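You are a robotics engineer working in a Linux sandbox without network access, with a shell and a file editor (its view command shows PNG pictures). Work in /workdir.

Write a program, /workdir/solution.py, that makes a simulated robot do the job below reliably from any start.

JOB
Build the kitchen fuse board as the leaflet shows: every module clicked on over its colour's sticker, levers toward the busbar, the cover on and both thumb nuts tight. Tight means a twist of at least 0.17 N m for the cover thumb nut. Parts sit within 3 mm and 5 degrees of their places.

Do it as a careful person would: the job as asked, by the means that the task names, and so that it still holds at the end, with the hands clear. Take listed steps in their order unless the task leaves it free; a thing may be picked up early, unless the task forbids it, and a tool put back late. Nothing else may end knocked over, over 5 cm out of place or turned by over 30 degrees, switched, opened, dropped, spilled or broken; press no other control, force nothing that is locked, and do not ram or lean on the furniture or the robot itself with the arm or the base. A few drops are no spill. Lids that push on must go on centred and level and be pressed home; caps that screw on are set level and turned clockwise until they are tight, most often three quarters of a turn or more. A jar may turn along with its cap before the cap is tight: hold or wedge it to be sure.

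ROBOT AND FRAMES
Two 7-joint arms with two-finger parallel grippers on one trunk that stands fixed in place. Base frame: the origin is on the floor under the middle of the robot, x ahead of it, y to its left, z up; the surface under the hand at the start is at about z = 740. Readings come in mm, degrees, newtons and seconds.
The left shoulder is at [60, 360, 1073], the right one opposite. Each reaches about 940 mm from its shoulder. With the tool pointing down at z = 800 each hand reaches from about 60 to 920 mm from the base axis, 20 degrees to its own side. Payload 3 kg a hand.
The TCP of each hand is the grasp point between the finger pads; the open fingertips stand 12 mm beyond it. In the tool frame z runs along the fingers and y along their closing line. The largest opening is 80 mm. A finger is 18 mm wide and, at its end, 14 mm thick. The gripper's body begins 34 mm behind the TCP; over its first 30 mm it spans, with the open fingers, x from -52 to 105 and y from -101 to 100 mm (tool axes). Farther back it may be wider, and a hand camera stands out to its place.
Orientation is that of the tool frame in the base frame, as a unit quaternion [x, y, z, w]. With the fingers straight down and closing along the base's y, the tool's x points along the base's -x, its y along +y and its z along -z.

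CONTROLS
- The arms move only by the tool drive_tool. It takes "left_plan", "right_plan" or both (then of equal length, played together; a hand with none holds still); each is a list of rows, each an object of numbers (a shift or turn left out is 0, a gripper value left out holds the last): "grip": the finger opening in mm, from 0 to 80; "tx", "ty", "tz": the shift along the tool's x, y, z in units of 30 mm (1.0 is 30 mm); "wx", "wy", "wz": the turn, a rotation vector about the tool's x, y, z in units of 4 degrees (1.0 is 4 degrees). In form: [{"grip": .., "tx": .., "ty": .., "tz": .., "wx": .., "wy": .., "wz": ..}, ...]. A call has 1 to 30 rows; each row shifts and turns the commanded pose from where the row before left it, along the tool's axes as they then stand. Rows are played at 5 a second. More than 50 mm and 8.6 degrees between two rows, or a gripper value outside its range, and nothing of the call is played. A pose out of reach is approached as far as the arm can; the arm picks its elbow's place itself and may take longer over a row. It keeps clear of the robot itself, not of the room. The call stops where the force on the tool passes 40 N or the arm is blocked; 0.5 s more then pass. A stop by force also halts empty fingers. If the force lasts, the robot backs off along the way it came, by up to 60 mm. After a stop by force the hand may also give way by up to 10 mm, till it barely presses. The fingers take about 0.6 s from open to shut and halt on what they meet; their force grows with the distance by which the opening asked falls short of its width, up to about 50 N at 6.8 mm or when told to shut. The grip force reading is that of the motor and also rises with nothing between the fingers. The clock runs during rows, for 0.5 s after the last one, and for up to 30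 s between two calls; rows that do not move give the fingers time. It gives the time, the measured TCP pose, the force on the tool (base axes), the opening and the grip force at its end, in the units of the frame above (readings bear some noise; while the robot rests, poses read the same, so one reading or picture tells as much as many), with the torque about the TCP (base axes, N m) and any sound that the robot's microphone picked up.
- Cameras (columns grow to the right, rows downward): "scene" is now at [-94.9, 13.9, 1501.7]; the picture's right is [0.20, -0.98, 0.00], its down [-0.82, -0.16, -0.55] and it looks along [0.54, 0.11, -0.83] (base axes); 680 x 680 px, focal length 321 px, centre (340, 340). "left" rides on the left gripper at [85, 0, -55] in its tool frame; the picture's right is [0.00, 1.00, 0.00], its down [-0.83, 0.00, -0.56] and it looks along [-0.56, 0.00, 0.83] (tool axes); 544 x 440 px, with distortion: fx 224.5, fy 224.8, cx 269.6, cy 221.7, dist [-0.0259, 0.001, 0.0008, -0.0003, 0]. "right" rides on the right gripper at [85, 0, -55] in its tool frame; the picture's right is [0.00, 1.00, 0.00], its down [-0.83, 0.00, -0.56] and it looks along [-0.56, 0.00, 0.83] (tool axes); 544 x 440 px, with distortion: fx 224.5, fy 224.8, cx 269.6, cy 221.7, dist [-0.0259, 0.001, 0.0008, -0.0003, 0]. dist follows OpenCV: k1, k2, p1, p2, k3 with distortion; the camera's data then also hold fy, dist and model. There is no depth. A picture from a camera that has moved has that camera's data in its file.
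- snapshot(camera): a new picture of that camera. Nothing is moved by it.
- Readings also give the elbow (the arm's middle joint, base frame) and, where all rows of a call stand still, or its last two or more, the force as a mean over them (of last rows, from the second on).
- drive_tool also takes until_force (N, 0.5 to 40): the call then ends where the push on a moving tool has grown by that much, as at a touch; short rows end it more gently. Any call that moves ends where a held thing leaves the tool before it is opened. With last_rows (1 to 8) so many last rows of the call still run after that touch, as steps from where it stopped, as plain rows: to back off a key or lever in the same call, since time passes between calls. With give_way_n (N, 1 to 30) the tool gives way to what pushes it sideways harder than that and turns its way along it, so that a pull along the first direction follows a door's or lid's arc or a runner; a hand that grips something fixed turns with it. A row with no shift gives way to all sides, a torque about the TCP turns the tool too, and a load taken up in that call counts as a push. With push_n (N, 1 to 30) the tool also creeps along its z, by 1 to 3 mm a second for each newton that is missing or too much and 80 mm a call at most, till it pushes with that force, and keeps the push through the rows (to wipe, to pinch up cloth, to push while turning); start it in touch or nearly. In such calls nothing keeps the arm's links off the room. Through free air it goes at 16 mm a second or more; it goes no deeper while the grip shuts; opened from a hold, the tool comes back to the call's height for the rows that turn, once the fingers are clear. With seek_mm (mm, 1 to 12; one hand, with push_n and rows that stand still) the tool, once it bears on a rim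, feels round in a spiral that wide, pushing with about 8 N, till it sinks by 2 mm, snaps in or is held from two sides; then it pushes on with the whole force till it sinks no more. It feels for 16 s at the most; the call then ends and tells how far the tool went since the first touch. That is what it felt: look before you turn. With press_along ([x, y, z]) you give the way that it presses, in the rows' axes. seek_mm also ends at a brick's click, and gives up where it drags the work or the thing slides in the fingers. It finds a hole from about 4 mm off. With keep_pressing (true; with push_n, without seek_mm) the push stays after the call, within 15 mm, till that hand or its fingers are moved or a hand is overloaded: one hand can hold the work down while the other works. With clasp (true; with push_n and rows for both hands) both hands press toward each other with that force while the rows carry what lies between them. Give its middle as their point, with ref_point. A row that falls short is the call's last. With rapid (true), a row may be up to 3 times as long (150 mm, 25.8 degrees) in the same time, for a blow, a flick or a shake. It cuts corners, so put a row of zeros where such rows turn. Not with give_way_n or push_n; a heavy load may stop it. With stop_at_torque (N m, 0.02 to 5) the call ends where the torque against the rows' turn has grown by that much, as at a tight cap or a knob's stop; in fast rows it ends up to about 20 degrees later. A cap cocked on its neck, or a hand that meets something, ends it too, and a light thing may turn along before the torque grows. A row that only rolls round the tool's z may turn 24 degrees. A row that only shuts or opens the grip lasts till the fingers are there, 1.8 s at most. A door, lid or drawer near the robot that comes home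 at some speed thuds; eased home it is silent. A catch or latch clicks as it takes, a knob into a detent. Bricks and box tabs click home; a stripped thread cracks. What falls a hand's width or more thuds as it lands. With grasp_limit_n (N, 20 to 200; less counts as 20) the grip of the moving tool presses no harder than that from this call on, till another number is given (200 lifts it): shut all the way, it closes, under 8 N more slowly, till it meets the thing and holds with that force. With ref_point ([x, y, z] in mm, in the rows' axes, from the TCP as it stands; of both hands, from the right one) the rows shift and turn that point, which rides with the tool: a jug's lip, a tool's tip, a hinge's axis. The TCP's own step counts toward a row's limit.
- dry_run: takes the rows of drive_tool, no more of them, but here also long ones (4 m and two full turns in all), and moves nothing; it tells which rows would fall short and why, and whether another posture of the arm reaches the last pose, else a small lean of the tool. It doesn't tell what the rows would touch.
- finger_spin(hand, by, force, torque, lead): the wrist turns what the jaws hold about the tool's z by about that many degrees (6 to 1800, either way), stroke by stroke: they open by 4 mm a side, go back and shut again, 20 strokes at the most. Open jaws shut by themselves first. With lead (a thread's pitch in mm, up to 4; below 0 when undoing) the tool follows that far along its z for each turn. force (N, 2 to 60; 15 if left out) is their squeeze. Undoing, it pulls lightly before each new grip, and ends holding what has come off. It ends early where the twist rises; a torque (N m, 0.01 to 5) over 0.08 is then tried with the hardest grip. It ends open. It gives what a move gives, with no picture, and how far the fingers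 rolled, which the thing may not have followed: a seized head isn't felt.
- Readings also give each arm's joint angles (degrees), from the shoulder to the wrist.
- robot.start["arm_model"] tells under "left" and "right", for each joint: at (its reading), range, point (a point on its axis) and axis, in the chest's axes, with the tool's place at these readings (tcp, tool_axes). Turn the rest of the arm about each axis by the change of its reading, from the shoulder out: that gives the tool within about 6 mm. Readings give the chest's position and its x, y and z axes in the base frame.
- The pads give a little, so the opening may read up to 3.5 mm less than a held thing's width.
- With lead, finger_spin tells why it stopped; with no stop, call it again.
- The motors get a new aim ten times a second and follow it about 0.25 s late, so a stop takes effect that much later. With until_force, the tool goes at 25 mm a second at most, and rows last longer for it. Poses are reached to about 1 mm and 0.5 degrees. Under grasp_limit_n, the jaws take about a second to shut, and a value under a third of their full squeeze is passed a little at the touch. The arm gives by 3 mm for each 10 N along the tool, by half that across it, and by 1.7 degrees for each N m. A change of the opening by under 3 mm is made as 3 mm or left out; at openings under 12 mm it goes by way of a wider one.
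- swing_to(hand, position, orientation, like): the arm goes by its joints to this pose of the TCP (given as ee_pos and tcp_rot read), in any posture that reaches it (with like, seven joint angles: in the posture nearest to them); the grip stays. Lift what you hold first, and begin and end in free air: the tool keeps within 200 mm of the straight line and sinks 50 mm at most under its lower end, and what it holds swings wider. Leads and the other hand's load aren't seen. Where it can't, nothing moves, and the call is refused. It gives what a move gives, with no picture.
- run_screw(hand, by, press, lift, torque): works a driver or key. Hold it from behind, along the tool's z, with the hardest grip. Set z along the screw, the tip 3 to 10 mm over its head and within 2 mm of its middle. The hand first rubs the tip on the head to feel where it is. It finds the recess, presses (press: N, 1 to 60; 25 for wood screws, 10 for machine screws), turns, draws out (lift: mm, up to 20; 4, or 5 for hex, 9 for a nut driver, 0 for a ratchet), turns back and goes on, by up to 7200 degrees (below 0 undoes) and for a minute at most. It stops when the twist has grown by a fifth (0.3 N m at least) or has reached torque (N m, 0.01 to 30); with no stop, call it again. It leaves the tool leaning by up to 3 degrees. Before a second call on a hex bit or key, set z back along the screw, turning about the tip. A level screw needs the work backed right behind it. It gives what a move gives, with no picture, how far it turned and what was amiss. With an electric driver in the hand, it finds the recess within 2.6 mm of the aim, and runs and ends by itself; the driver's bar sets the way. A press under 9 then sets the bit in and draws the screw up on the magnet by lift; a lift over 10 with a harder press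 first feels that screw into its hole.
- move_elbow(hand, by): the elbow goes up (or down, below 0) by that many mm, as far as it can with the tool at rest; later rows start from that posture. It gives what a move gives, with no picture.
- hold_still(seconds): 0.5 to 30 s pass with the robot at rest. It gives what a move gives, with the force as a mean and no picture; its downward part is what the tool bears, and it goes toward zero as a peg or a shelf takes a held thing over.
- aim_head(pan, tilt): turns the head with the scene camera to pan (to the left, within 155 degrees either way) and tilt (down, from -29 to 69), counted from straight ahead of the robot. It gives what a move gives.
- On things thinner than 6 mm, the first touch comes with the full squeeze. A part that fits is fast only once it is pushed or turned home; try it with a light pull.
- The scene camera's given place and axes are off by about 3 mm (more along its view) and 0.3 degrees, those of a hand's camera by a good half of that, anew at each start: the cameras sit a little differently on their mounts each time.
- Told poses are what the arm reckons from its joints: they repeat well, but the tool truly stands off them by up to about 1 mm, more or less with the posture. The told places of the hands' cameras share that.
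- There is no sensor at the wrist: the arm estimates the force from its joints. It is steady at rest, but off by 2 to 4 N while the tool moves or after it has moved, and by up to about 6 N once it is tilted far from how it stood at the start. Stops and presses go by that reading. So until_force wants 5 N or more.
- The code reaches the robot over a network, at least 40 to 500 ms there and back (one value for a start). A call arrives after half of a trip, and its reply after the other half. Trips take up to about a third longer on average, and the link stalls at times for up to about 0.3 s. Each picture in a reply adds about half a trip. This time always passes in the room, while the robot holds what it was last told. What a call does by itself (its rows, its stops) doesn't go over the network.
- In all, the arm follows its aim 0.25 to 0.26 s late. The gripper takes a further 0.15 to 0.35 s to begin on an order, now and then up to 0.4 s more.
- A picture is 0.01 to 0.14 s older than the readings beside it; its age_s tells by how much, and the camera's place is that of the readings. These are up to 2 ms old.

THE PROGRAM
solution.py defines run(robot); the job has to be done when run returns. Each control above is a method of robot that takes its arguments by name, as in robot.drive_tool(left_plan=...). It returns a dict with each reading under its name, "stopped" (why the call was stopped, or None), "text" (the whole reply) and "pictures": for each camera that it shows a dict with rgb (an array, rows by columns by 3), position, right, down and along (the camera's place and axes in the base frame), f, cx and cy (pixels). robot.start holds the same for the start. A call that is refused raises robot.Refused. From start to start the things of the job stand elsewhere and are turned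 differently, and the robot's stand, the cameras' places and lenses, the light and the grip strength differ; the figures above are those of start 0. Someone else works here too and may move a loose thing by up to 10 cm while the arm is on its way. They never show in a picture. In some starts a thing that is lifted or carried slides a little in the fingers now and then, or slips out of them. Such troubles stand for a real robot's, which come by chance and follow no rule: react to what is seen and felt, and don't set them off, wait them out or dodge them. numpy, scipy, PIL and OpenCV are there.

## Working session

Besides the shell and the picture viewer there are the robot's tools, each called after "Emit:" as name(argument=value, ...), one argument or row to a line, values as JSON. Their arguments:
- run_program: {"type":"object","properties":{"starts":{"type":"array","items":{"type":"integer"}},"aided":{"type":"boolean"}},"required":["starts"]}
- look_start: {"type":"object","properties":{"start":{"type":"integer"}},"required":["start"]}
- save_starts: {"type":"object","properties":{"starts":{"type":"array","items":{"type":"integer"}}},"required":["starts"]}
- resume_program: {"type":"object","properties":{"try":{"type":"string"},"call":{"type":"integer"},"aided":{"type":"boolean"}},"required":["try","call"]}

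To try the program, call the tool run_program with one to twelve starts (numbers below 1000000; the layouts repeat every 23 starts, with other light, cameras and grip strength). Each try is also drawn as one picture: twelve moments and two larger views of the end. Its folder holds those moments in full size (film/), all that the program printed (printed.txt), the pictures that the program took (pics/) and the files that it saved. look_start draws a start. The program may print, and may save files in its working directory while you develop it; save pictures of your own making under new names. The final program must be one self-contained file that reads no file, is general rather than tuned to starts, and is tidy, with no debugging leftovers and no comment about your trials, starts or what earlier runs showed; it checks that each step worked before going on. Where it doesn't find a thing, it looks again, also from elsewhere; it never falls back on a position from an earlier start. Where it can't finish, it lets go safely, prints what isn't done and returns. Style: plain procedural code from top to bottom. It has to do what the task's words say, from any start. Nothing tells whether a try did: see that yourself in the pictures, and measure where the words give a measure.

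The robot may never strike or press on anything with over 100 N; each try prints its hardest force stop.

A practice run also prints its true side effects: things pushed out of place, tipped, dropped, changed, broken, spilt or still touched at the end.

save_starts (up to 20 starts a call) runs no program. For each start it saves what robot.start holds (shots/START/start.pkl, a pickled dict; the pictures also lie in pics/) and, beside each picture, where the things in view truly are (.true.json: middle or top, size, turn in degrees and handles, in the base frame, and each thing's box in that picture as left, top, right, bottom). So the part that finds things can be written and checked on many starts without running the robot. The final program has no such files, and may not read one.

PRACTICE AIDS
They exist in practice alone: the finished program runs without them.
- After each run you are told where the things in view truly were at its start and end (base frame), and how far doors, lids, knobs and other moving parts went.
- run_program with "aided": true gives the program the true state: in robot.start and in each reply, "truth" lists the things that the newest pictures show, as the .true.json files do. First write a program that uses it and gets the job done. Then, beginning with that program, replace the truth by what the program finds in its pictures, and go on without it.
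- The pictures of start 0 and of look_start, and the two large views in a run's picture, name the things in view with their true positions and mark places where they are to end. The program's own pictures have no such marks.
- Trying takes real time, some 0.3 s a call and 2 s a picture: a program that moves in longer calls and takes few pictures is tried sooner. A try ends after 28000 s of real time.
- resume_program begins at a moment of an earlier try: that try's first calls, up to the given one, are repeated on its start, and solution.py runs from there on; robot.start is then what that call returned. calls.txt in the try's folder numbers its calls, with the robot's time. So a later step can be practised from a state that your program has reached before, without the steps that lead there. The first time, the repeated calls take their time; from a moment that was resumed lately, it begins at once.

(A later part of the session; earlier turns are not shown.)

```bash
cd /workdir; cat src/50_obs* src/60_plan*
```

```text
# ---------------------------------------------------------------- what stands in the way

def footprint(thing, low, step):
    outline = (apply(thing['pose'], MODELS[thing['kind']]['edges'])[:, :2] - low) / step
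    return cv2.convexHull(np.round(outline).astype(np.int32))


def top_of(thing):
    return apply(thing['pose'], MODELS[thing['kind']]['edges'])[:, 2].max() - JOB['table']


def behind_foot(points):
    """How far the points of the leaflet's footprint lie behind its foot, the long side toward the middle of the table."""
    turns = np.radians(np.arange(360))
    ways = np.c_[np.cos(turns), np.sin(turns)]
    depths = points @ ways[ways @ (points.mean(0) - [550, 0]) > 0].T
    depths -= depths.min(0)
    return depths[:, depths.mean(0).argmin()]


def strangers(views, things, over_table):
    """Top points of all else that stands on the table: what no view sees past, apart from the known things."""
    step, low = 2 * CELL, np.array(AREA[0])
    over_table = over_table[::2, ::2]
    floors = []
    for view in views:
        floor = np.where(memberships(view)[..., 0] > 110, 1, 0).astype(np.uint8)
        floor = np.where(cv2.erode(floor, np.ones((2, 2), np.uint8)) > 0, 255, 0).astype(np.uint8)
        for thing in sorted(things, key=top_of):
            pixels, depth = project(view, apply(thing['pose'], corners(grown(MODELS[thing['kind']]['boxes'], 2))))
            if depth.min() > 30:
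                shape = np.zeros_like(floor)
                for box in pixels.reshape(-1, 8, 2):
                    cv2.fillConvexPoly(shape, cv2.convexHull(box.astype(np.int32)), int(255 - top_of(thing)))
                floor = np.maximum(floor, shape)
        floors.append(floor * (open_pixels(view) > 0))
    heights = np.full(over_table.shape, TALLEST, np.float32)
    for height in range(TALLEST - 10, -1, -10):
        votes = sum((plane_picture(view, floor, low, heights.shape[::-1], step, height) >= max(255 - height, 150)).astype(int)
                    for view, floor in zip(views, floors))
        heights[votes >= 2] = height
    known = np.zeros(heights.shape, np.uint8)
    for thing in sorted(things, key=top_of):
        cv2.fillConvexPoly(known, footprint(thing, low, step), int(top_of(thing)) + 20)
    heights[(heights <= cv2.dilate(known, np.ones((9, 9), np.uint8))) | (cv2.erode(over_table, np.ones((5, 5), np.uint8)) == 0)] = 0
    heights = cv2.dilate(cv2.morphologyEx(heights, cv2.MORPH_OPEN, np.ones((3, 3), np.uint8)), np.ones((2, 2), np.uint8))
    rows, columns = np.nonzero(heights)
    points = np.c_[low[0] + columns * step, low[1] + rows * step, heights[rows, columns]]
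    labels = cv2.connectedComponents((heights > 0).astype(np.uint8))[1][rows, columns]
    leaflet = labels == np.bincount(labels, points[:, 2], 1).argmax()
    if leaflet.sum() * step ** 2 > 40000:
        points[leaflet, 2] = np.minimum(points[leaflet, 2], 20 + LEAFLET_SLOPE * behind_foot(points[leaflet, :2]))
    return points + [0, 0, JOB['table']]


def top_points(thing):
    model = MODELS[thing['kind']]
    return apply(thing['pose'], np.concatenate([model['edges'], model['faces'][model['normals'] @ thing['pose'][2, :3] > 0.5]]))


def others_than(*things):
    return [other for other in JOB['things'] if all(other['number'] != thing['number'] for thing in things)]


def obstacles(things):
    """Points that stand for columns down to the table."""
    return np.concatenate([JOB['strangers'], *map(top_points, things)])


def clearance(pose, boxes, points, most=MARGINS[0]):
    """By how much the boxes, let down from above to that pose, miss the points."""
    extent = apply(pose, corners(grown(boxes, most)))
    low, high = extent.min(0), extent.max(0)
    points = points[(points[:, 2] > low[2]) & (points[:, 0] > low[0]) & (points[:, 0] < high[0])]
    local = apply(np.linalg.inv(pose), points[(points[:, 1] > low[1]) & (points[:, 1] < high[1])])
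    for margin in MARGINS:
        if margin <= most:
            local = local[crosses(local, -pose[2, :3], grown(boxes, margin), 1000)]
            if not len(local):
                return margin
    return 0


def hand_clearance(tool, gap, points):
    body = clearance(tool, body_boxes(), points)
    return min(body, clearance(tool, finger_boxes(gap), points)) if body > 0.6 else 0


def arm_clearance(hand, joints, points):
    """By how much wrist and forearm, as a chain of balls, miss the table and the points."""
    tool, axes, places = (part[0] for part in forward(hand, joints[None]))
    elbow, wrist = places[3], places[5]
    balls = [(tool[:3, 3] - 200 * tool[:3, 2], 58), (wrist + 70 * axes[5], 58), (wrist - 70 * axes[5], 58), (wrist, 62)]
    balls += [(wrist + share * (elbow - wrist), 85) for share in (0.3, 0.55, 0.8, 1.0)]
    least = np.inf
    for centre, radius in balls:
        near = points[points[:, 2] > centre[2] - radius - 30] - centre
        near[:, 2] = np.minimum(near[:, 2], 0)
        least = min(least, centre[2] - JOB['table'] - radius, np.linalg.norm(near, axis=1).min(initial=np.inf) - radius + JOB['leeway'])
    return least


def free_spots(points, radius):
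    """Open places on the table, the roomiest first."""
    low = np.array(AREA[0])
    free = JOB['over table'].copy()
    cells = np.round((points[:, :2] - low) / CELL).astype(int)
    cells = cells[((cells >= 0) & (cells < free.shape[::-1])).all(1)]
    inland = cv2.distanceTransform(np.pad(free, 1), cv2.DIST_L2, 5)[1:-1, 1:-1] * CELL
    free[:] = 1
    free[cells[:, 1], cells[:, 0]] = 0
    room = np.minimum(cv2.distanceTransform(free, cv2.DIST_L2, 5) * CELL, 130) * (inland > radius + 25)
    rows, columns = np.indices(room.shape)
    x, y = low[0] + columns * CELL, low[1] + rows * CELL
    worth = np.where((room > radius + 12) & (x < 820), room - 0.15 * np.hypot(x - 480, y) + 100, 0)
    spots = []
    while len(spots) < 12 and worth.max() > 0:
        best = np.unravel_index(worth.argmax(), worth.shape)
        spots.append((x[best], y[best], room[best]))
        worth[np.hypot(x - x[best], y - y[best]) < 60] = 0
    return spots

# ---------------------------------------------------------------- choosing hands and grasps
# A grasp is the tool's pose in the frame of the thing. A site is a block with the axis across which the fingers close.

def sites(kind):
    if kind.endswith('module'):
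        half = MODELS[kind]['boxes'][0, 1, 0]
        return [(block(half, 22.5, (48, 66)), 1), (block(half, 22.5, (20, 66)), 0), (block(half, (-3, 17), (6, 66)), 2)]
    if kind.endswith(' bar'):
        return [(block(7, 27, (0, 22)), 1), (block(7, 12, (0, 22)), 0), (block(4, 20, (0, 32.8)), 2)]
    return {'end stop': [(block(4.5, 24, (6, 38)), 1), (block(4.5, 12, (6, 38)), 0), (block(4.5, 8, (6, 38)), 2),
                         *((block(4.5, span, (0, 38)), 2) for span in ((18, 24), (-24, -18)))],
            'grommet': [(block(6, 15, (0, 23)), axis) for axis in range(3)],
            'busbar': [(block(about(-1, 11), (-3.65, 12.25), (18, 27)), 1), (block(10, 3.75, (0, 27)), 2)],
            'nut': [(block(12, 3, (3, 16)), 0)],
            'cover': [*((block(9, span, (16, 28)), 1) for span in ((23, 80), (-80, -23))),
                      *((block(span, 9, (16, 28)), 0) for span in ((99.6, 125), (-125, -99.6)))]}[kind]


def tools_at(site, yaw, pitch, least, spare):
    """Tool poses that bring the least area of the pads onto the site and miss the table, each with its worth, the best first."""
    pad = np.stack(np.meshgrid(np.arange(-8.0, 9, 2), [0], np.arange(-4.5, 11, 2)), -1).reshape(-1, 3)
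    middle, found = hand_pose((*site.mean(0)[:2], site[1, 2]), yaw, pitch), []
    lowest = max(spare - over_table(middle, finger_boxes(0)), 3 - over_table(middle, body_boxes()))
    for offset in range(-10, 17 if pitch > 40 else 11, 2):
        for rise in (-8, -4.5, -1.5, 1.5, 3.5, 5.5, 8) if spare == SPARE else (lowest + 0.1,):
            tool = middle.copy()
            tool[:3, 3] += offset * np.cos(np.radians(yaw)), offset * np.sin(np.radians(yaw)), rise
            touch = apply(tool, pad)
            area = 4.0 * ((touch > site[0]) & (touch < site[1])).all(1).sum()
            if area >= least and rise > lowest:
                found.append((10 * min(1, area / 130) ** 0.5 - 0.2 * abs(offset) - 0.05 * abs(rise) - 0.05 * abs(pitch), tool))
    return sorted(found, key=lambda entry: -entry[0])


def misses(tool, width, own, spare=SPARE):
    """Whether the open hand gets down to that pose past the table and the points of the thing itself."""
    fingers = finger_boxes(width + 5)
    return (over_table(tool, fingers) > spare and over_table(tool, body_boxes()) > 3 and -46 < yaw_pitch(tool)[1] < 61
            and clearance(tool, np.concatenate([fingers, body_boxes()]), own, 1.5) == 1.5)


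def own_grasps(kind, turn):
    """For a thing resting that way: groups of like grasps that miss the table and the thing itself, the best first."""
    key = MODELS[kind]['boxes'].tobytes(), turn
    if key not in GRASPS:
        pose = raised(resting(kind, turn), JOB['table'])
        own, GRASPS[key] = top_points({'kind': kind, 'pose': pose}), []
        least, spare = (16, SKIM) if kind in ('busbar', 'nut') and turn in ENDS + TOP else (130 if kind == 'cover' else 28, SPARE)
        for number, ((box, _), axis) in enumerate(sites(kind)):
            site, width = np.sort(apply(pose, box), 0), box[1, axis] - box[0, axis]
            heading = np.degrees(np.arctan2(-pose[0, axis], pose[1, axis]))
            for yaw in (heading, heading + 180) if abs(pose[2, axis]) < 0.5 else ():
                for pitch in UPRIGHT_PITCHES if turn in UPRIGHT else LYING_PITCHES:
                    group = [{'worth': worth - number, 'grasp': np.linalg.inv(pose) @ tool, 'width': width, 'site': number}
                             for worth, tool in tools_at(site, yaw, pitch, least, spare) if misses(tool, width, own, spare)]
                    for spin in (0, 30, 60, 90, 120, 150) if kind == 'nut' and turn in UPRIGHT else (0,):
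                        GRASPS[key] += [[dict(hold, grasp=flat(0, 0, 0, spin) @ hold['grasp']) for hold in group]] if group else []
    return GRASPS[key]


def tool_at(pose, hold):
    """The tool's pose where it takes a thing at that pose. With a skew, the shutting fingers turn the thing."""
    tool = pose @ hold['grasp']
    return flat(*tool[:3, 3], hold['skew']) @ frame(-tool[:3, 3]) @ tool if 'skew' in hold else tool


def levelled(thing, hold):
    """The hold with a level closing line, which takes a leaning thing by two of its edges."""
    tool = thing['pose'] @ hold['grasp']
    drop, tool = hold['width'] / 2 * abs(tool[2, 1]), hand_pose(tool[:3, 3], *yaw_pitch(tool))
    tool = raised(tool, max(-drop, SPARE + 0.1 - over_table(tool, finger_boxes(0))))
    return dict(hold, grasp=np.linalg.inv(thing['pose']) @ tool, worth=hold['worth'] - 3, slant=drop)


def ways_to_take(thing):
    """Groups of grasps for the thing as it rests or leans."""
    if not rests_flat(thing):
        own, groups = top_points(thing), [group for turn in turns_near(thing)[:3] for group in own_grasps(thing['kind'], turn)]
        groups += [[levelled(thing, hold) for hold in group] for group in groups if 0.1 < abs((thing['pose'] @ group[0]['grasp'])[2, 1]) < 0.5]
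        return [[hold for hold in group if misses(thing['pose'] @ hold['grasp'], hold['width'] + hold.get('slant', 0) / 2, own)] for group in groups]
    groups = own_grasps(thing['kind'], turn_of(thing))
    far = min(stretch(hand, hand_pose(centre_of(thing), 0)) for hand in SIDE) > STRETCH + 40
    return groups + [[dict(hold, skew=skew, worth=hold['worth'] - 4) for hold in group]
                     for skew in ((15, -15) if far else ()) for group in groups if group[0]['site'] == 0 and group[0]['width'] < 55]


def reach(hand, tools, points):
    """For each tool pose the degrees that the arm has to spare there and just above; below 0 where it cannot go."""
    joints, spare = inverse(hand, np.concatenate([tools, raised(tools, 90)]))
    spare = spare.reshape(2, -1).min(0)
    wrists = tools[:, :2, 3] - 300 * tools[:, :2, 2]
    apart = np.hypot(wrists[:, 0] - SHOULDER[0], wrists[:, 1] + SIDE[hand] * SHOULDER[1]) > 225
    apart &= SIDE[hand] * wrists[:, 1] > -SHOULDER[1] - 0.5 * (wrists[:, 0] - 300)
    return np.array([s if free and s > 2 and arm_clearance(hand, q, points) > 4 else -1 for q, s, free in zip(joints, spare, apart)])


def opening_for(tool, width, points):
    """The finger opening that leaves most room on both sides of the fingers, and that room."""
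    best = 0, 0
    for slack in (7, 4.5, 3):
        room = min(slack, hand_clearance(tool, width + 2 * slack, points))
        best = max(best, (room, width + 2 * slack))
        if room == slack:
            break
    return best


def on_rail(kind):
    return kind.endswith('module') or kind == 'end stop'


def outward(seat):
    """The way along the rail that leads away from what is on it already."""
    return -1 if seat[0, 3] < RAIL[0][1] else 1


def aside(kind, seat, gap):
    """The seat, moved along the rail away from the neighbour that is on it already."""
    if kind == 'end stop':
        gap = 1.0 if seat[0, 3] > 0 else -0.4
    return frame((gap * (on_rail(kind) and kind != 'red module'), 0, 0)) @ seat


def seat_room(kind, seat, hold, points):
    """The clearance of the hand where it brings the thing into the case and where it lets go. A leaning hand needs more."""
    before, after = (raised(JOB['case']['pose'] @ aside(kind, seat, gap), LET_GO.get(kind, 0)) @ hold['grasp'] for gap in (GAP, 0))
    pitch = abs(yaw_pitch(after)[1])
    if abs(after[2, 1]) > 0.3 or pitch > (1 if kind in ('nut', 'cover') else 38):
        return 0
    room = min(hand_clearance(tool, hold['width'] + slack, points) for tool, slack in ((before, 0), (after, 0), (after, RELEASE)))
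    return room if room >= 1.5 or pitch < 10 else 0


def best_of(group, rate):
    """The grasp of a group with the highest worth once rate (0 to 6, or None) is added."""
    best = None
    for hold in group:
        if best and hold['worth'] + 6 <= best['worth']:
            break
        rated = rate(hold)
        if rated and (not best or rated['worth'] > best['worth']):
            best = rated
    return best


def around(points, centre, extra):
    """Those of the points that a hand at the centre may meet."""
    return points[np.hypot(*(points[:, :2] - centre[:2]).T) < 175 + extra]


def takeable(thing, hold, points):
    tool = tool_at(thing['pose'], hold)
    short = STRETCH - min(stretch(hand, tool) for hand in SIDE)
    room, gap = opening_for(tool, hold['width'] + 10 * ('skew' in hold) + hold.get('slant', 0) / 2, points) if short > 0 else (0, 0)
    return dict(hold, gap=gap, worth=hold['worth'] + 0.6 * min(room, 5) + 0.3 * min(short - 15, 0)) if room >= 1.5 else None


def failures(hand, tool):
    """How often in this step a move has failed that began with about that pose of that hand."""
    return sum(other == hand and np.linalg.norm(tool[:3, 3] - pose[:3, 3]) < 20 and np.trace(tool[:3, :3].T @ pose[:3, :3]) > 2.9
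               for other, pose in JOB['failed'])


def with_hands(thing, holds, points):
    """The holds once for each hand that reaches both the thing and the hold's goal, if it has one."""
    options, tools = [], np.array([tool_at(thing['pose'], hold) for hold in holds])
    for hand in SIDE if holds else ():
        spare, failed = reach(hand, tools, points), [failures(hand, tool) for tool in tools]
        if 'goal' in holds[0]:
            spare = np.minimum(spare, reach(hand, np.array([hold['goal'] @ hold['grasp'] for hold in holds]), points))
        options += [dict(hold, hand=hand, worth=hold['worth'] + 0.15 * min(s, 25) + 0.5 * (hand == JOB['hand']) - 3 * count)
                    for hold, s, count in zip(holds, spare, failed) if s > 0 and count < 2]
    return sorted(options, key=lambda option: -option['worth'])


def direct_plan(thing, task):
    """One grasp that takes the thing and puts it into the case."""
    if turn_of(thing) not in UPRIGHT or not rests_flat(thing):
        return None
    holds, rooms, points = [], task['rooms'], task['points']
    for seat in task['seats']:
        there, here = (around(points, centre, MODELS[thing['kind']]['radius']) for centre in ((JOB['case']['pose'] @ seat)[:3, 3], centre_of(thing)))

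        def rate(hold):
            key = id(seat), id(hold)
            if key not in rooms:
                rooms[key] = seat_room(thing['kind'], seat, hold, there)
            hold = rooms[key] and takeable(thing, hold, here)
            return hold and dict(hold, seat=seat, goal=JOB['case']['pose'] @ seat, worth=hold['worth'] + 1.2 * min(rooms[key], 2.5))
        holds += [best_of(group, rate) for group in own_grasps(thing['kind'], UPRIGHT[0]) if group[0]['site'] == 0]
    options = with_hands(thing, [hold for hold in holds if hold], points)
    return options[0] if options else None


def set_downs(thing, turns, points):
    """Ways to take the thing and stand it on an open place, turned one of those ways; the best first."""
    kind, goals = thing['kind'], []
    spots, groups = free_spots(points, MODELS[kind]['radius'] * (0.7 if kind == 'cover' else 1)), ways_to_take(thing)
    for turn in turns:
        rest = raised(resting(kind, turn), JOB['table'])

        def rate(hold):
            tool = rest @ hold['grasp']
            spare = min(over_table(tool, finger_boxes(0)) + 2, over_table(tool, body_boxes()))
            if abs(tool[2, 1]) < (0.5 if 'slant' in hold else 0.1) and spare > 3.5 and -46 < yaw_pitch(tool)[1] < 61:
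                hold = takeable(thing, hold, points)
                return hold and dict(hold, worth=hold['worth'] + 0.3 * min(spare, 10))
            return None
        holds = [best_of(group, rate) for group in groups]
        for hold in with_hands(thing, [hold for hold in holds if hold], points)[:5]:
            places = [(flat(x, y, 0, yaw) @ rest, room) for x, y, room in spots for yaw in range(0, 360, 30)]
            if places:
                spare = inverse(hold['hand'], np.array([place for place, _ in places]) @ hold['grasp'])[1]
                goals += [dict(hold, goal=place, worth=hold['worth'] + 0.15 * min(s, 30) + 0.04 * room
                               - 0.012 * np.linalg.norm(place[:2, 3] - (480, SIDE[hold['hand']] * 200)))
                          for (place, room), s in zip(places, spare) if s > 5]
    offered = []
    for option in sorted(goals, key=lambda goal: -goal['worth'])[:600]:
        tool, place = option['goal'] @ option['grasp'], option['goal']
        if (not any(np.linalg.norm(place[:3, 3] - other[:3, 3]) < 90 and np.trace(place[:3, :3].T @ other[:3, :3]) > 2.5 for other in offered)
                and hand_clearance(tool, option['gap'], points) >= 7 and clearance(place, MODELS[kind]['boxes'], points) >= 12
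                and reach(option['hand'], tool[None], points)[0] > 0):
            offered.append(place)
            yield option


def plan(thing, task, moves):
    """The first of so many moves that bring the thing into the case, or None."""
    if moves == 1:
        return direct_plan(thing, task)
    turns = UPRIGHT if moves == 2 else [turn for turn in SIDES + ENDS if turn == turn_of(thing) or turn_of(thing) not in SIDES]
    for _, option in zip(range(12 if moves == 2 else 6), set_downs(thing, turns, task['points'])):
        if plan(dict(thing, pose=option['goal']), task, moves - 1):
            return option
    return None


def shortest_plan(things, seats, without=()):
    """One of the things and the first move of its shortest way into the case, or None."""
    tasks = [{'seats': seats, 'points': obstacles(others_than(thing, *without)), 'rooms': {}} for thing in things]
    for moves in (1, 2, 3):
        options = [(thing, plan(thing, task, moves)) for thing, task in zip(things, tasks)]
        options = [entry for entry in options if entry[1]]
        if options:
            return max(options, key=lambda entry: entry[1]['worth'])
    return None


def clearing_plan(thing, seats):
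    """A part that keeps the hand from the thing or its seat, and the move that stands it aside, or None."""
    places = np.array([centre_of(thing)[:2], (JOB['case']['pose'] @ seats[0])[:2, 3]])

    def distance(other):
        return np.linalg.norm(top_points(other)[:, None, :2] - places, axis=2).min()
    near = sorted((other for other in others_than(thing, JOB['case']) if distance(other) < 120), key=lambda other: distance(other) - top_of(other))
    count = next((count for count in range(1, len(near) + 1) if shortest_plan([thing], seats, near[:count])), 0)
    for other in near[:count][::-1]:
        for option in set_downs(other, dict.fromkeys(UPRIGHT + [turn_of(other)]), obstacles(others_than(other))):
            if distance(dict(other, pose=option['goal'])) > 130:
                return other, option
    return None


def fetching_plan(thing, seats):
    """The thing and any move that brings it out into the open, or None."""
    options = set_downs(thing, turns_near(thing)[:1 if rests_flat(thing) else 3], obstacles(others_than(thing)))
    return next(((thing, option) for option in options), None)


def next_move(kind, seats):
    """A thing and a move that helps to get one of that kind into its seat, or None. At need the arm passes closer by."""
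    things = [thing for thing in JOB['things'] if thing['kind'] == kind]
    for leeway in (0, 12):
        JOB['leeway'] = leeway
        detours = (detour(thing, seats) for detour in (clearing_plan, fetching_plan) for thing in things)
        choice = shortest_plan(things, seats) or next(filter(None, detours), None)
        if choice:
            break
    JOB['leeway'] = 0
    return choice


def steps():
    """The leaflet's order: each kind with the poses, in the case, that it may take there."""
    order = [('grommet', x, 78.5, 7, 90) for x in (-52, 0, 52)]
    order += [('busbar', *BUSBAR, 3, 0), ('neutral bar', *SOCKETS['neutral bar'], 3, 90), ('earth bar', *SOCKETS['earth bar'], 3, 90)]
    order += [(colour + ' module', x, 0, 6, 0) for colour, x, _ in RAIL]
    order += [('end stop', x, 0, 6, 0) for x in (-104, 104)] + [('cover', 0, 0, 30, 0)] + [('nut', x, y, 58, 0) for x, y in STUDS]
    return [(kind, [flat(x, y, z, yaw + turn) for turn in (range(0, 360, 45) if kind == 'nut' else (0, 180) if kind in TWO_WAY else (0,))])
            for kind, x, y, z, yaw in order]
```

```bash
cd /workdir; cat src/70_survey* src/80_handle* src/90_run*
```

```text
# ---------------------------------------------------------------- looking round and getting about

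def look(hand):
    picture = JOB['robot'].snapshot(camera=hand)['pictures'][hand]
    log_look(picture, hand)  #dev
    return make_view(picture, hand, JOB['reply'][hand + '_ee_pos'], opening(hand))


def standing():
    """All known things but the one in the hand."""
    return others_than(JOB['load']) if JOB['load'] else JOB['things']


def way_is_clear(hand, start, end, points):
    """Whether hand, arm and load miss everything while the joints go from start to end."""
    joints, load = np.linspace(start, end, int(abs(end - start).max() / 4) + 2), JOB['load']
    for angles, tool in zip(joints, raised(forward(hand, joints)[0], -10)):
        if load:
            pose, boxes = tool @ np.linalg.inv(load['grasp']), MODELS[load['kind']]['boxes']
            if over_table(pose, boxes) < 12 or clearance(pose, boxes, points) < 12:
                return False
        if over_table(tool, body_boxes()) < 30 or hand_clearance(tool, opening(hand), points) < 12 or arm_clearance(hand, angles, points) < 0:
            return False
    return True


def load_gone():
    return bool(JOB['load']) and abs(opening(JOB['hand']) - JOB['load']['opening']) > 2.5


def rise(hand, goal, least):
    """Goes up until the way to above the goal is clear; gives the pose there and its joint angles."""
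    points, lifts = obstacles(standing()), np.arange(0, 361, 30)
    ends, end_spare = inverse(hand, np.array([raised(goal, lift) for lift in lifts]))
    for _ in range(4):
        here = tool_now(hand)
        starts, start_spare = inverse(hand, np.array([raised(here, lift) for lift in lifts]))
        starts[0], start_spare[0] = joints_now(hand), 1
        pairs = sorted(((a, b) for a in np.flatnonzero(start_spare > 0) for b in np.flatnonzero(end_spare > 0)), key=sum)
        clear = (pair for pair in pairs if lifts[pair[1]] >= least and way_is_clear(hand, starts[pair[0]], ends[pair[1]], points))
        first, last = next(clear, pairs[-1] if pairs else (0, 0))
        note('travel', hand, goal[:3, 3], np.round(yaw_pitch(goal)), 'lifts', lifts[first], lifts[last], 'HIGHEST' if not pairs or (first, last) == pairs[-1] else '')  #dev
        if first == 0 or not move(hand, raised(here, lifts[first])):
            break
    return raised(goal, lifts[last]), ends[last]


def travel(hand, goal):
    """Up, across, and down to the goal, on a higher way if one is barred; True if the tool got there."""
    for retry in range(3):
        above, joints = rise(hand, goal, 60 * retry)
        if not load_gone() and swing(hand, above, joints, straight=retry == 1):
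            return move(hand, goal)
        if load_gone():
            break
        move(hand, raised(tool_now(hand), 60))
    return False


def park(hand):
    goal = hand_pose((PARK[0], SIDE[hand] * PARK[1], PARK[2]), 0)
    if np.linalg.norm(tool_now(hand)[:3, 3] - goal[:3, 3]) > 30:
        travel(hand, goal)


def use(hand):
    """Gets the other arm out of the way."""
    park('left' if hand == 'right' else 'right')
    JOB['hand'] = hand


def survey_poses(x, y, yaw, pitch):
    """Each survey looks from slightly different places."""
    x, y = x + 20 * np.cos(2.4 * JOB['surveys']) - 20, y + 45 * np.sin(2.4 * JOB['surveys'])
    return {hand: hand_pose((x, y - 400 * (hand == 'right'), SURVEY_HEIGHT), yaw, pitch) for hand in SIDE}


def survey_pictures():
    """Pictures of the whole table from both hands."""
    if JOB['surveys']:
        for hand in sorted(SIDE, key=lambda hand: hand != JOB['hand']):
            travel(hand, survey_poses(*SURVEY[0])[hand])
    else:
        move_both({hand: raised(tool_now(hand), max(0, SURVEY_HEIGHT - tool_now(hand)[2, 3])) for hand in SIDE})
    call('drive_tool', left_plan=[{'grip': 80.0}], right_plan=[{'grip': 80.0}])
    views = []
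    for station in SURVEY:
        move_both(survey_poses(*station))
        views += [look(hand) for hand in SIDE]
    JOB['surveys'] += 1
    return views


def close_pictures(place):
    """Pictures from low over that place, from as many sides as an arm gets to."""
    points, centre = obstacles(JOB['things']), np.append(place[:2], JOB['table'] + 65)
    tools = np.array([hand_pose(centre, yaw, pitch) @ frame((0, 0, -130)) for yaw in range(0, 360, 30) for pitch in (0, 25, -25, 45)])
    roomy = np.array([hand_clearance(raised(tool, -10), 80, points) >= 12 for tool in tools])
    usable = {hand: tools[roomy & (reach(hand, tools, points) > 8)] for hand in SIDE}
    hand = max(SIDE, key=lambda hand: len(usable[hand]))
    if not len(usable[hand]):
        return []
    eyes = (usable[hand] @ JOB['mounts'][hand])[:, :3, 3] - centre
    wishes = [apply(flat(0, 0, 0, 45 * k), [(-140, 0, 130) if k % 2 else (-80, 0, 180)]) for k in range(8)]
    chosen = dict.fromkeys(np.linalg.norm(eyes - wish, axis=1).argmin() for wish in wishes)
    use(hand)
    set_grip(hand, 80)
    return [look(hand) for index in chosen if travel(hand, usable[hand][index])]


def learn_cameras(views):
    for hand in SIDE:
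        own = [view for view in views if view['hand'] == hand]
        JOB['mounts'][hand] = frame(np.median([calibrate(view) for view in own], 0)) @ JOB['mounts'][hand]
        for view in own:
            view['camera'] = view['tool'] @ JOB['mounts'][hand]
        balance(hand, views)


def survey(doubted=None):
    """Finds the case, the parts that are still to go in, and all else that is in the way. Looks again if one is missing."""
    kinds = ['case'] + [kind for kind, _ in JOB['to do']]
    close = close_pictures(centre_of(doubted)) if doubted else []
    for _ in range(2):
        views = survey_pictures() + close
        if not JOB['tints']:
            learn_cameras(views)
        volume = colour_volume(views, *AREA)
        JOB['over table'] = table_outline(volume)
        trusted = [thing for thing in JOB['things'] if thing is not doubted]
        if close:
            trusted += fallen(doubted['kind'], centre_of(doubted), close, [thing for thing in trusted if thing['merit'] > SURE_MERIT])
        found = search(volume, views, kinds, trusted)
        JOB['things'] = [dict(thing, number=number) for number, thing in enumerate(found)]
        JOB['case'] = next((thing for thing in JOB['things'] if thing['kind'] == 'case'), None)
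        JOB['strangers'] = strangers(views, found, JOB['over table'])
        log_survey(views)  #dev
        if sum(thing['merit'] > SURE_MERIT for thing in found) == len(kinds):
            break
    JOB.setdefault('fixtures', JOB['strangers'])

# ---------------------------------------------------------------- taking, carrying and setting down

def seen_again(thing, view, doubt):
    """Finds the thing within doubt (mm) of its place; gives its pose as the view shows it, or None."""
    around, shifts = nearby(centre_of(thing), others_than(thing), 200), np.arange(-doubt, doubt + 0.1)
    starts = likely_poses(thing, view, around, np.eye(3), (shifts, shifts, [0], [0], [0], shifts[::2]), 2)
    tilt = 0.1 if rests_flat(thing) else 0.7
    fits = [fit(dict(thing, pose=pose), [view], np.array([2, 2, 0.5, tilt, tilt, 4]), around) for pose in [thing['pose'], *starts]]
    merits = [fitted['sharpness'] * (0.2 + 0.8 * colour_match(fitted, [view], around)) for fitted in fits]
    fitted = fits[np.argmax(merits * np.r_[1.1, np.ones(len(starts))])]
    log_fit('seen', view, thing, fitted, around, merits)  #dev
    if max(merits) < 0.1:
        return None
    thing['pose'] = level(fitted) if rests_flat(thing) else fitted['pose']
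    return fitted['pose']


def take(thing, option):
    """Looks at the thing from close by and grips it; True if it is in the hand."""
    hand = option['hand']
    use(hand)
    set_grip(hand, option['gap'])
    if not travel(hand, raised(tool_at(thing['pose'], option), 90)) or seen_again(thing, look(hand), 8) is None:
        return False
    seen = seen_again(thing, look(hand), 2) if move(hand, raised(tool_at(thing['pose'], option), 28)) else None
    goal = None if seen is None else tool_at(seen, option)
    if goal is not None and settle(hand, raised(goal, 22), 1) and lower(hand, goal, 0, 9) < 1.5 and settle(hand, goal):
        set_grip(hand, 0)
        x, _, z = (np.linalg.inv(goal) @ tool_now(hand))[:3, 3]
        note('gripped', opening(hand), 'of', option['width'], 'off', (np.linalg.inv(goal) @ tool_now(hand))[:3, 3])  #dev
        if abs(opening(hand) - option['width'] + 0.75) < 2.75 + option.get('slant', 0) / 2:
            grasp = option['grasp'] @ frame((x, 0, z))
            JOB['load'] = dict(thing, pose=tool_now(hand) @ np.linalg.inv(grasp), grasp=grasp, width=option['width'], opening=opening(hand))
            return True
        set_grip(hand, option['gap'])
    move(hand, raised(tool_now(hand), 60))
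    return False


def held():
    """The load where the hand has it now."""
    return dict(JOB['load'], pose=tool_now(JOB['hand']) @ np.linalg.inv(JOB['load']['grasp']))


def see_load(view, refine):
    """Finds the load between the fingers. Unless it is to be refined, its pose is changed only after a slide."""
    load, axes = JOB['load'], view['tool'][:3, :3]
    start = dict(load, pose=view['tool'] @ np.linalg.inv(load['grasp']))
    around, small = nearby(centre_of(start), standing(), 100), load['kind'] in ('grommet', 'nut')
    if showing_edges(view, start, around).sum() < 0.6 * showing_edges(view, start, []).sum():
        return
    freedom = np.array([1.5, 0.4, 1.5, 2 if load['kind'] == 'cover' else 0.3, 0.3 if small else 0.6, 0.3])
    spans = (np.arange(-9, 9.1), [0], np.arange(-3, 15.1), [0], [0] if small else np.arange(-10, 10.1, 2), [0])
    tries = [(start['pose'], freedom * [0.7, 1, 0.7, 1, 0.3, 0.5]), *((pose, freedom) for pose in likely_poses(start, view, around, axes, spans, 3))]
    fits = [fit(dict(start, pose=pose), [view], free, around, blurs=(1.5, 1, 1, 0.7, 0.7), axes=axes) for pose, free in tries]
    merits = [fitted['sharpness'] * min(fitted['samples'], fits[0]['samples']) for fitted in fits]
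    best = np.argmax(merits * np.r_[1.15, np.ones(len(fits) - 1)])
    log_fit('load', view, start, fits[best], around, [fitted['sharpness'] for fitted in fits])  #dev
    if refine or best:
        load['grasp'] = np.linalg.inv(fits[best]['pose']) @ view['tool']


def let_go(gap):
    """Opens the fingers and notes where the load is left."""
    for thing in JOB['things']:
        if thing['number'] == JOB['load']['number']:
            thing['pose'] = level(held())
            JOB['left last'] = dict(thing)
    set_grip(JOB['hand'], gap)
    JOB['load'] = None


def set_down(place, gap):
    """Stands the load at that pose on the table; True if it got there."""
    hand = JOB['hand']
    if not travel(hand, raised(place @ JOB['load']['grasp'], 30)) or load_gone():
        return False
    see_load(look(hand), True)
    goal = place @ JOB['load']['grasp']
    move(hand, raised(goal, 12))
    lower(hand, goal, -4)
    note('set down at %.1f' % (tool_now(hand) - goal)[2, 3], 'over table %.1f %.1f' % (over_table(tool_now(hand), finger_boxes(opening(hand))), over_table(tool_now(hand), body_boxes())))  #dev
    if load_gone():
        return False
    let_go(gap)
    move(hand, raised(tool_now(hand), 40))
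    return True


def put_back(gap):
    """Empties the hand: what it still holds goes back where it came from, or else to an open place."""
    hand, load = JOB['hand'], JOB['load']
    spots = free_spots(obstacles(standing()), MODELS[load['kind']]['radius'])[:4]
    set_grip(hand, 0)
    note('put back', opening(hand))  #dev
    for x, y in [centre_of(load)[:2], *(spot[:2] for spot in spots)]:
        load['opening'] = opening(hand)
        if load['opening'] < 2.5 or set_down(frame((*((x, y) - centre_of(load)[:2]), 0)) @ load['pose'], gap):
            break
    else:
        lower(hand, raised(tool_now(hand), JOB['table'] - tool_now(hand)[2, 3]), 12)
    if JOB['load']:
        let_go(gap)
    move(hand, raised(tool_now(hand), 40))

# ---------------------------------------------------------------- the job

def begin(robot):
    start = robot.start
    chest = frame(start['chest position'])
    chest[:3, :3] = np.array(start['chest axes']).T
    mount = frame(CAMERA_AT, (0, CAMERA_LEAN, 0)) @ frame(turn=(0, 0, 90))
    JOB.update({'robot': robot, 'reply': start, 'arms': start['arm_model'], 'chest': chest, 'mounts': dict.fromkeys(SIDE, mount),
                'tints': {}, 'table': 740.0, 'things': [], 'load': None, 'hand': 'left', 'sounds': '', 'surveys': 0, 'leeway': 0,
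                'to do': steps()})
    for kind, blocks in kind_blocks().items():
        build_model(kind, blocks)


def carry_out(thing, option):
    """Makes one move and leaves the hand empty. Gives 'moved', 'seated', 'failed', or 'stuck' where no new try can help."""
    if not take(thing, option):
        return 'failed'
    if 'seat' in option:
        outcome = insert(thing, option['seat'])
    else:
        outcome = 'moved' if set_down(option['goal'], option['gap']) else 'failed'
    if JOB['load']:
        put_back(option['gap'])
    return outcome


def doubted_thing(kind, choice):
    """What to look for from close by after a setback: the thing itself if it was seen well, else one where a thing last left the hand."""
    thing = choice[0] if choice else next((thing for thing in JOB['things'] if thing['kind'] == kind), None)
    if thing and thing['merit'] > SURE_MERIT or 'left last' not in JOB:
        return thing
    aside = flat(0, 0, 0, 137 * JOB['surveys']) @ frame((70, 0, 0))
    return {'kind': kind, 'pose': frame(centre_of(JOB['left last']) + aside[:3, 3])}


def install(kind, seats):
    """Gets a thing of that kind into its seat, looking round anew after each failure; True once it is there."""
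    JOB['failed'], setbacks = [], 0
    for _ in range(30):
        choice = JOB['case'] and next_move(kind, seats)
        log_choice(kind, choice)  #dev
        start = choice and (choice[1]['hand'], tool_at(choice[0]['pose'], choice[1]))
        outcome = carry_out(*choice) if choice else 'failed'
        if outcome not in ('seated', 'moved'): print(JOB['calls'], kind[:7], outcome[:4], end='; ')  #dev
        if outcome == 'failed':
            setbacks += 1 if choice else 2
            if setbacks > 9:
                break
            JOB['failed'] += [start] if choice else []
            checkpoint(doubted_thing(kind, choice))  #dev
            survey(doubted_thing(kind, choice))
        elif outcome != 'moved':
            return outcome == 'seated'
    return False


def run(robot):
    if not resumed(robot):  #dev
        begin(robot)
        survey()
    checkpoint()  #dev
    while JOB['to do'] and install(*JOB['to do'][0]):
        JOB['to do'].pop(0)
        checkpoint()  #dev
    for hand in sorted(SIDE, key=lambda hand: hand != JOB['hand']):
        park(hand)
    if JOB['to do']:
        print('Not done:', ', '.join(kind for kind, _ in JOB['to do']))
    else:
        print('The fuse board is built and both nuts are tight.')
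```

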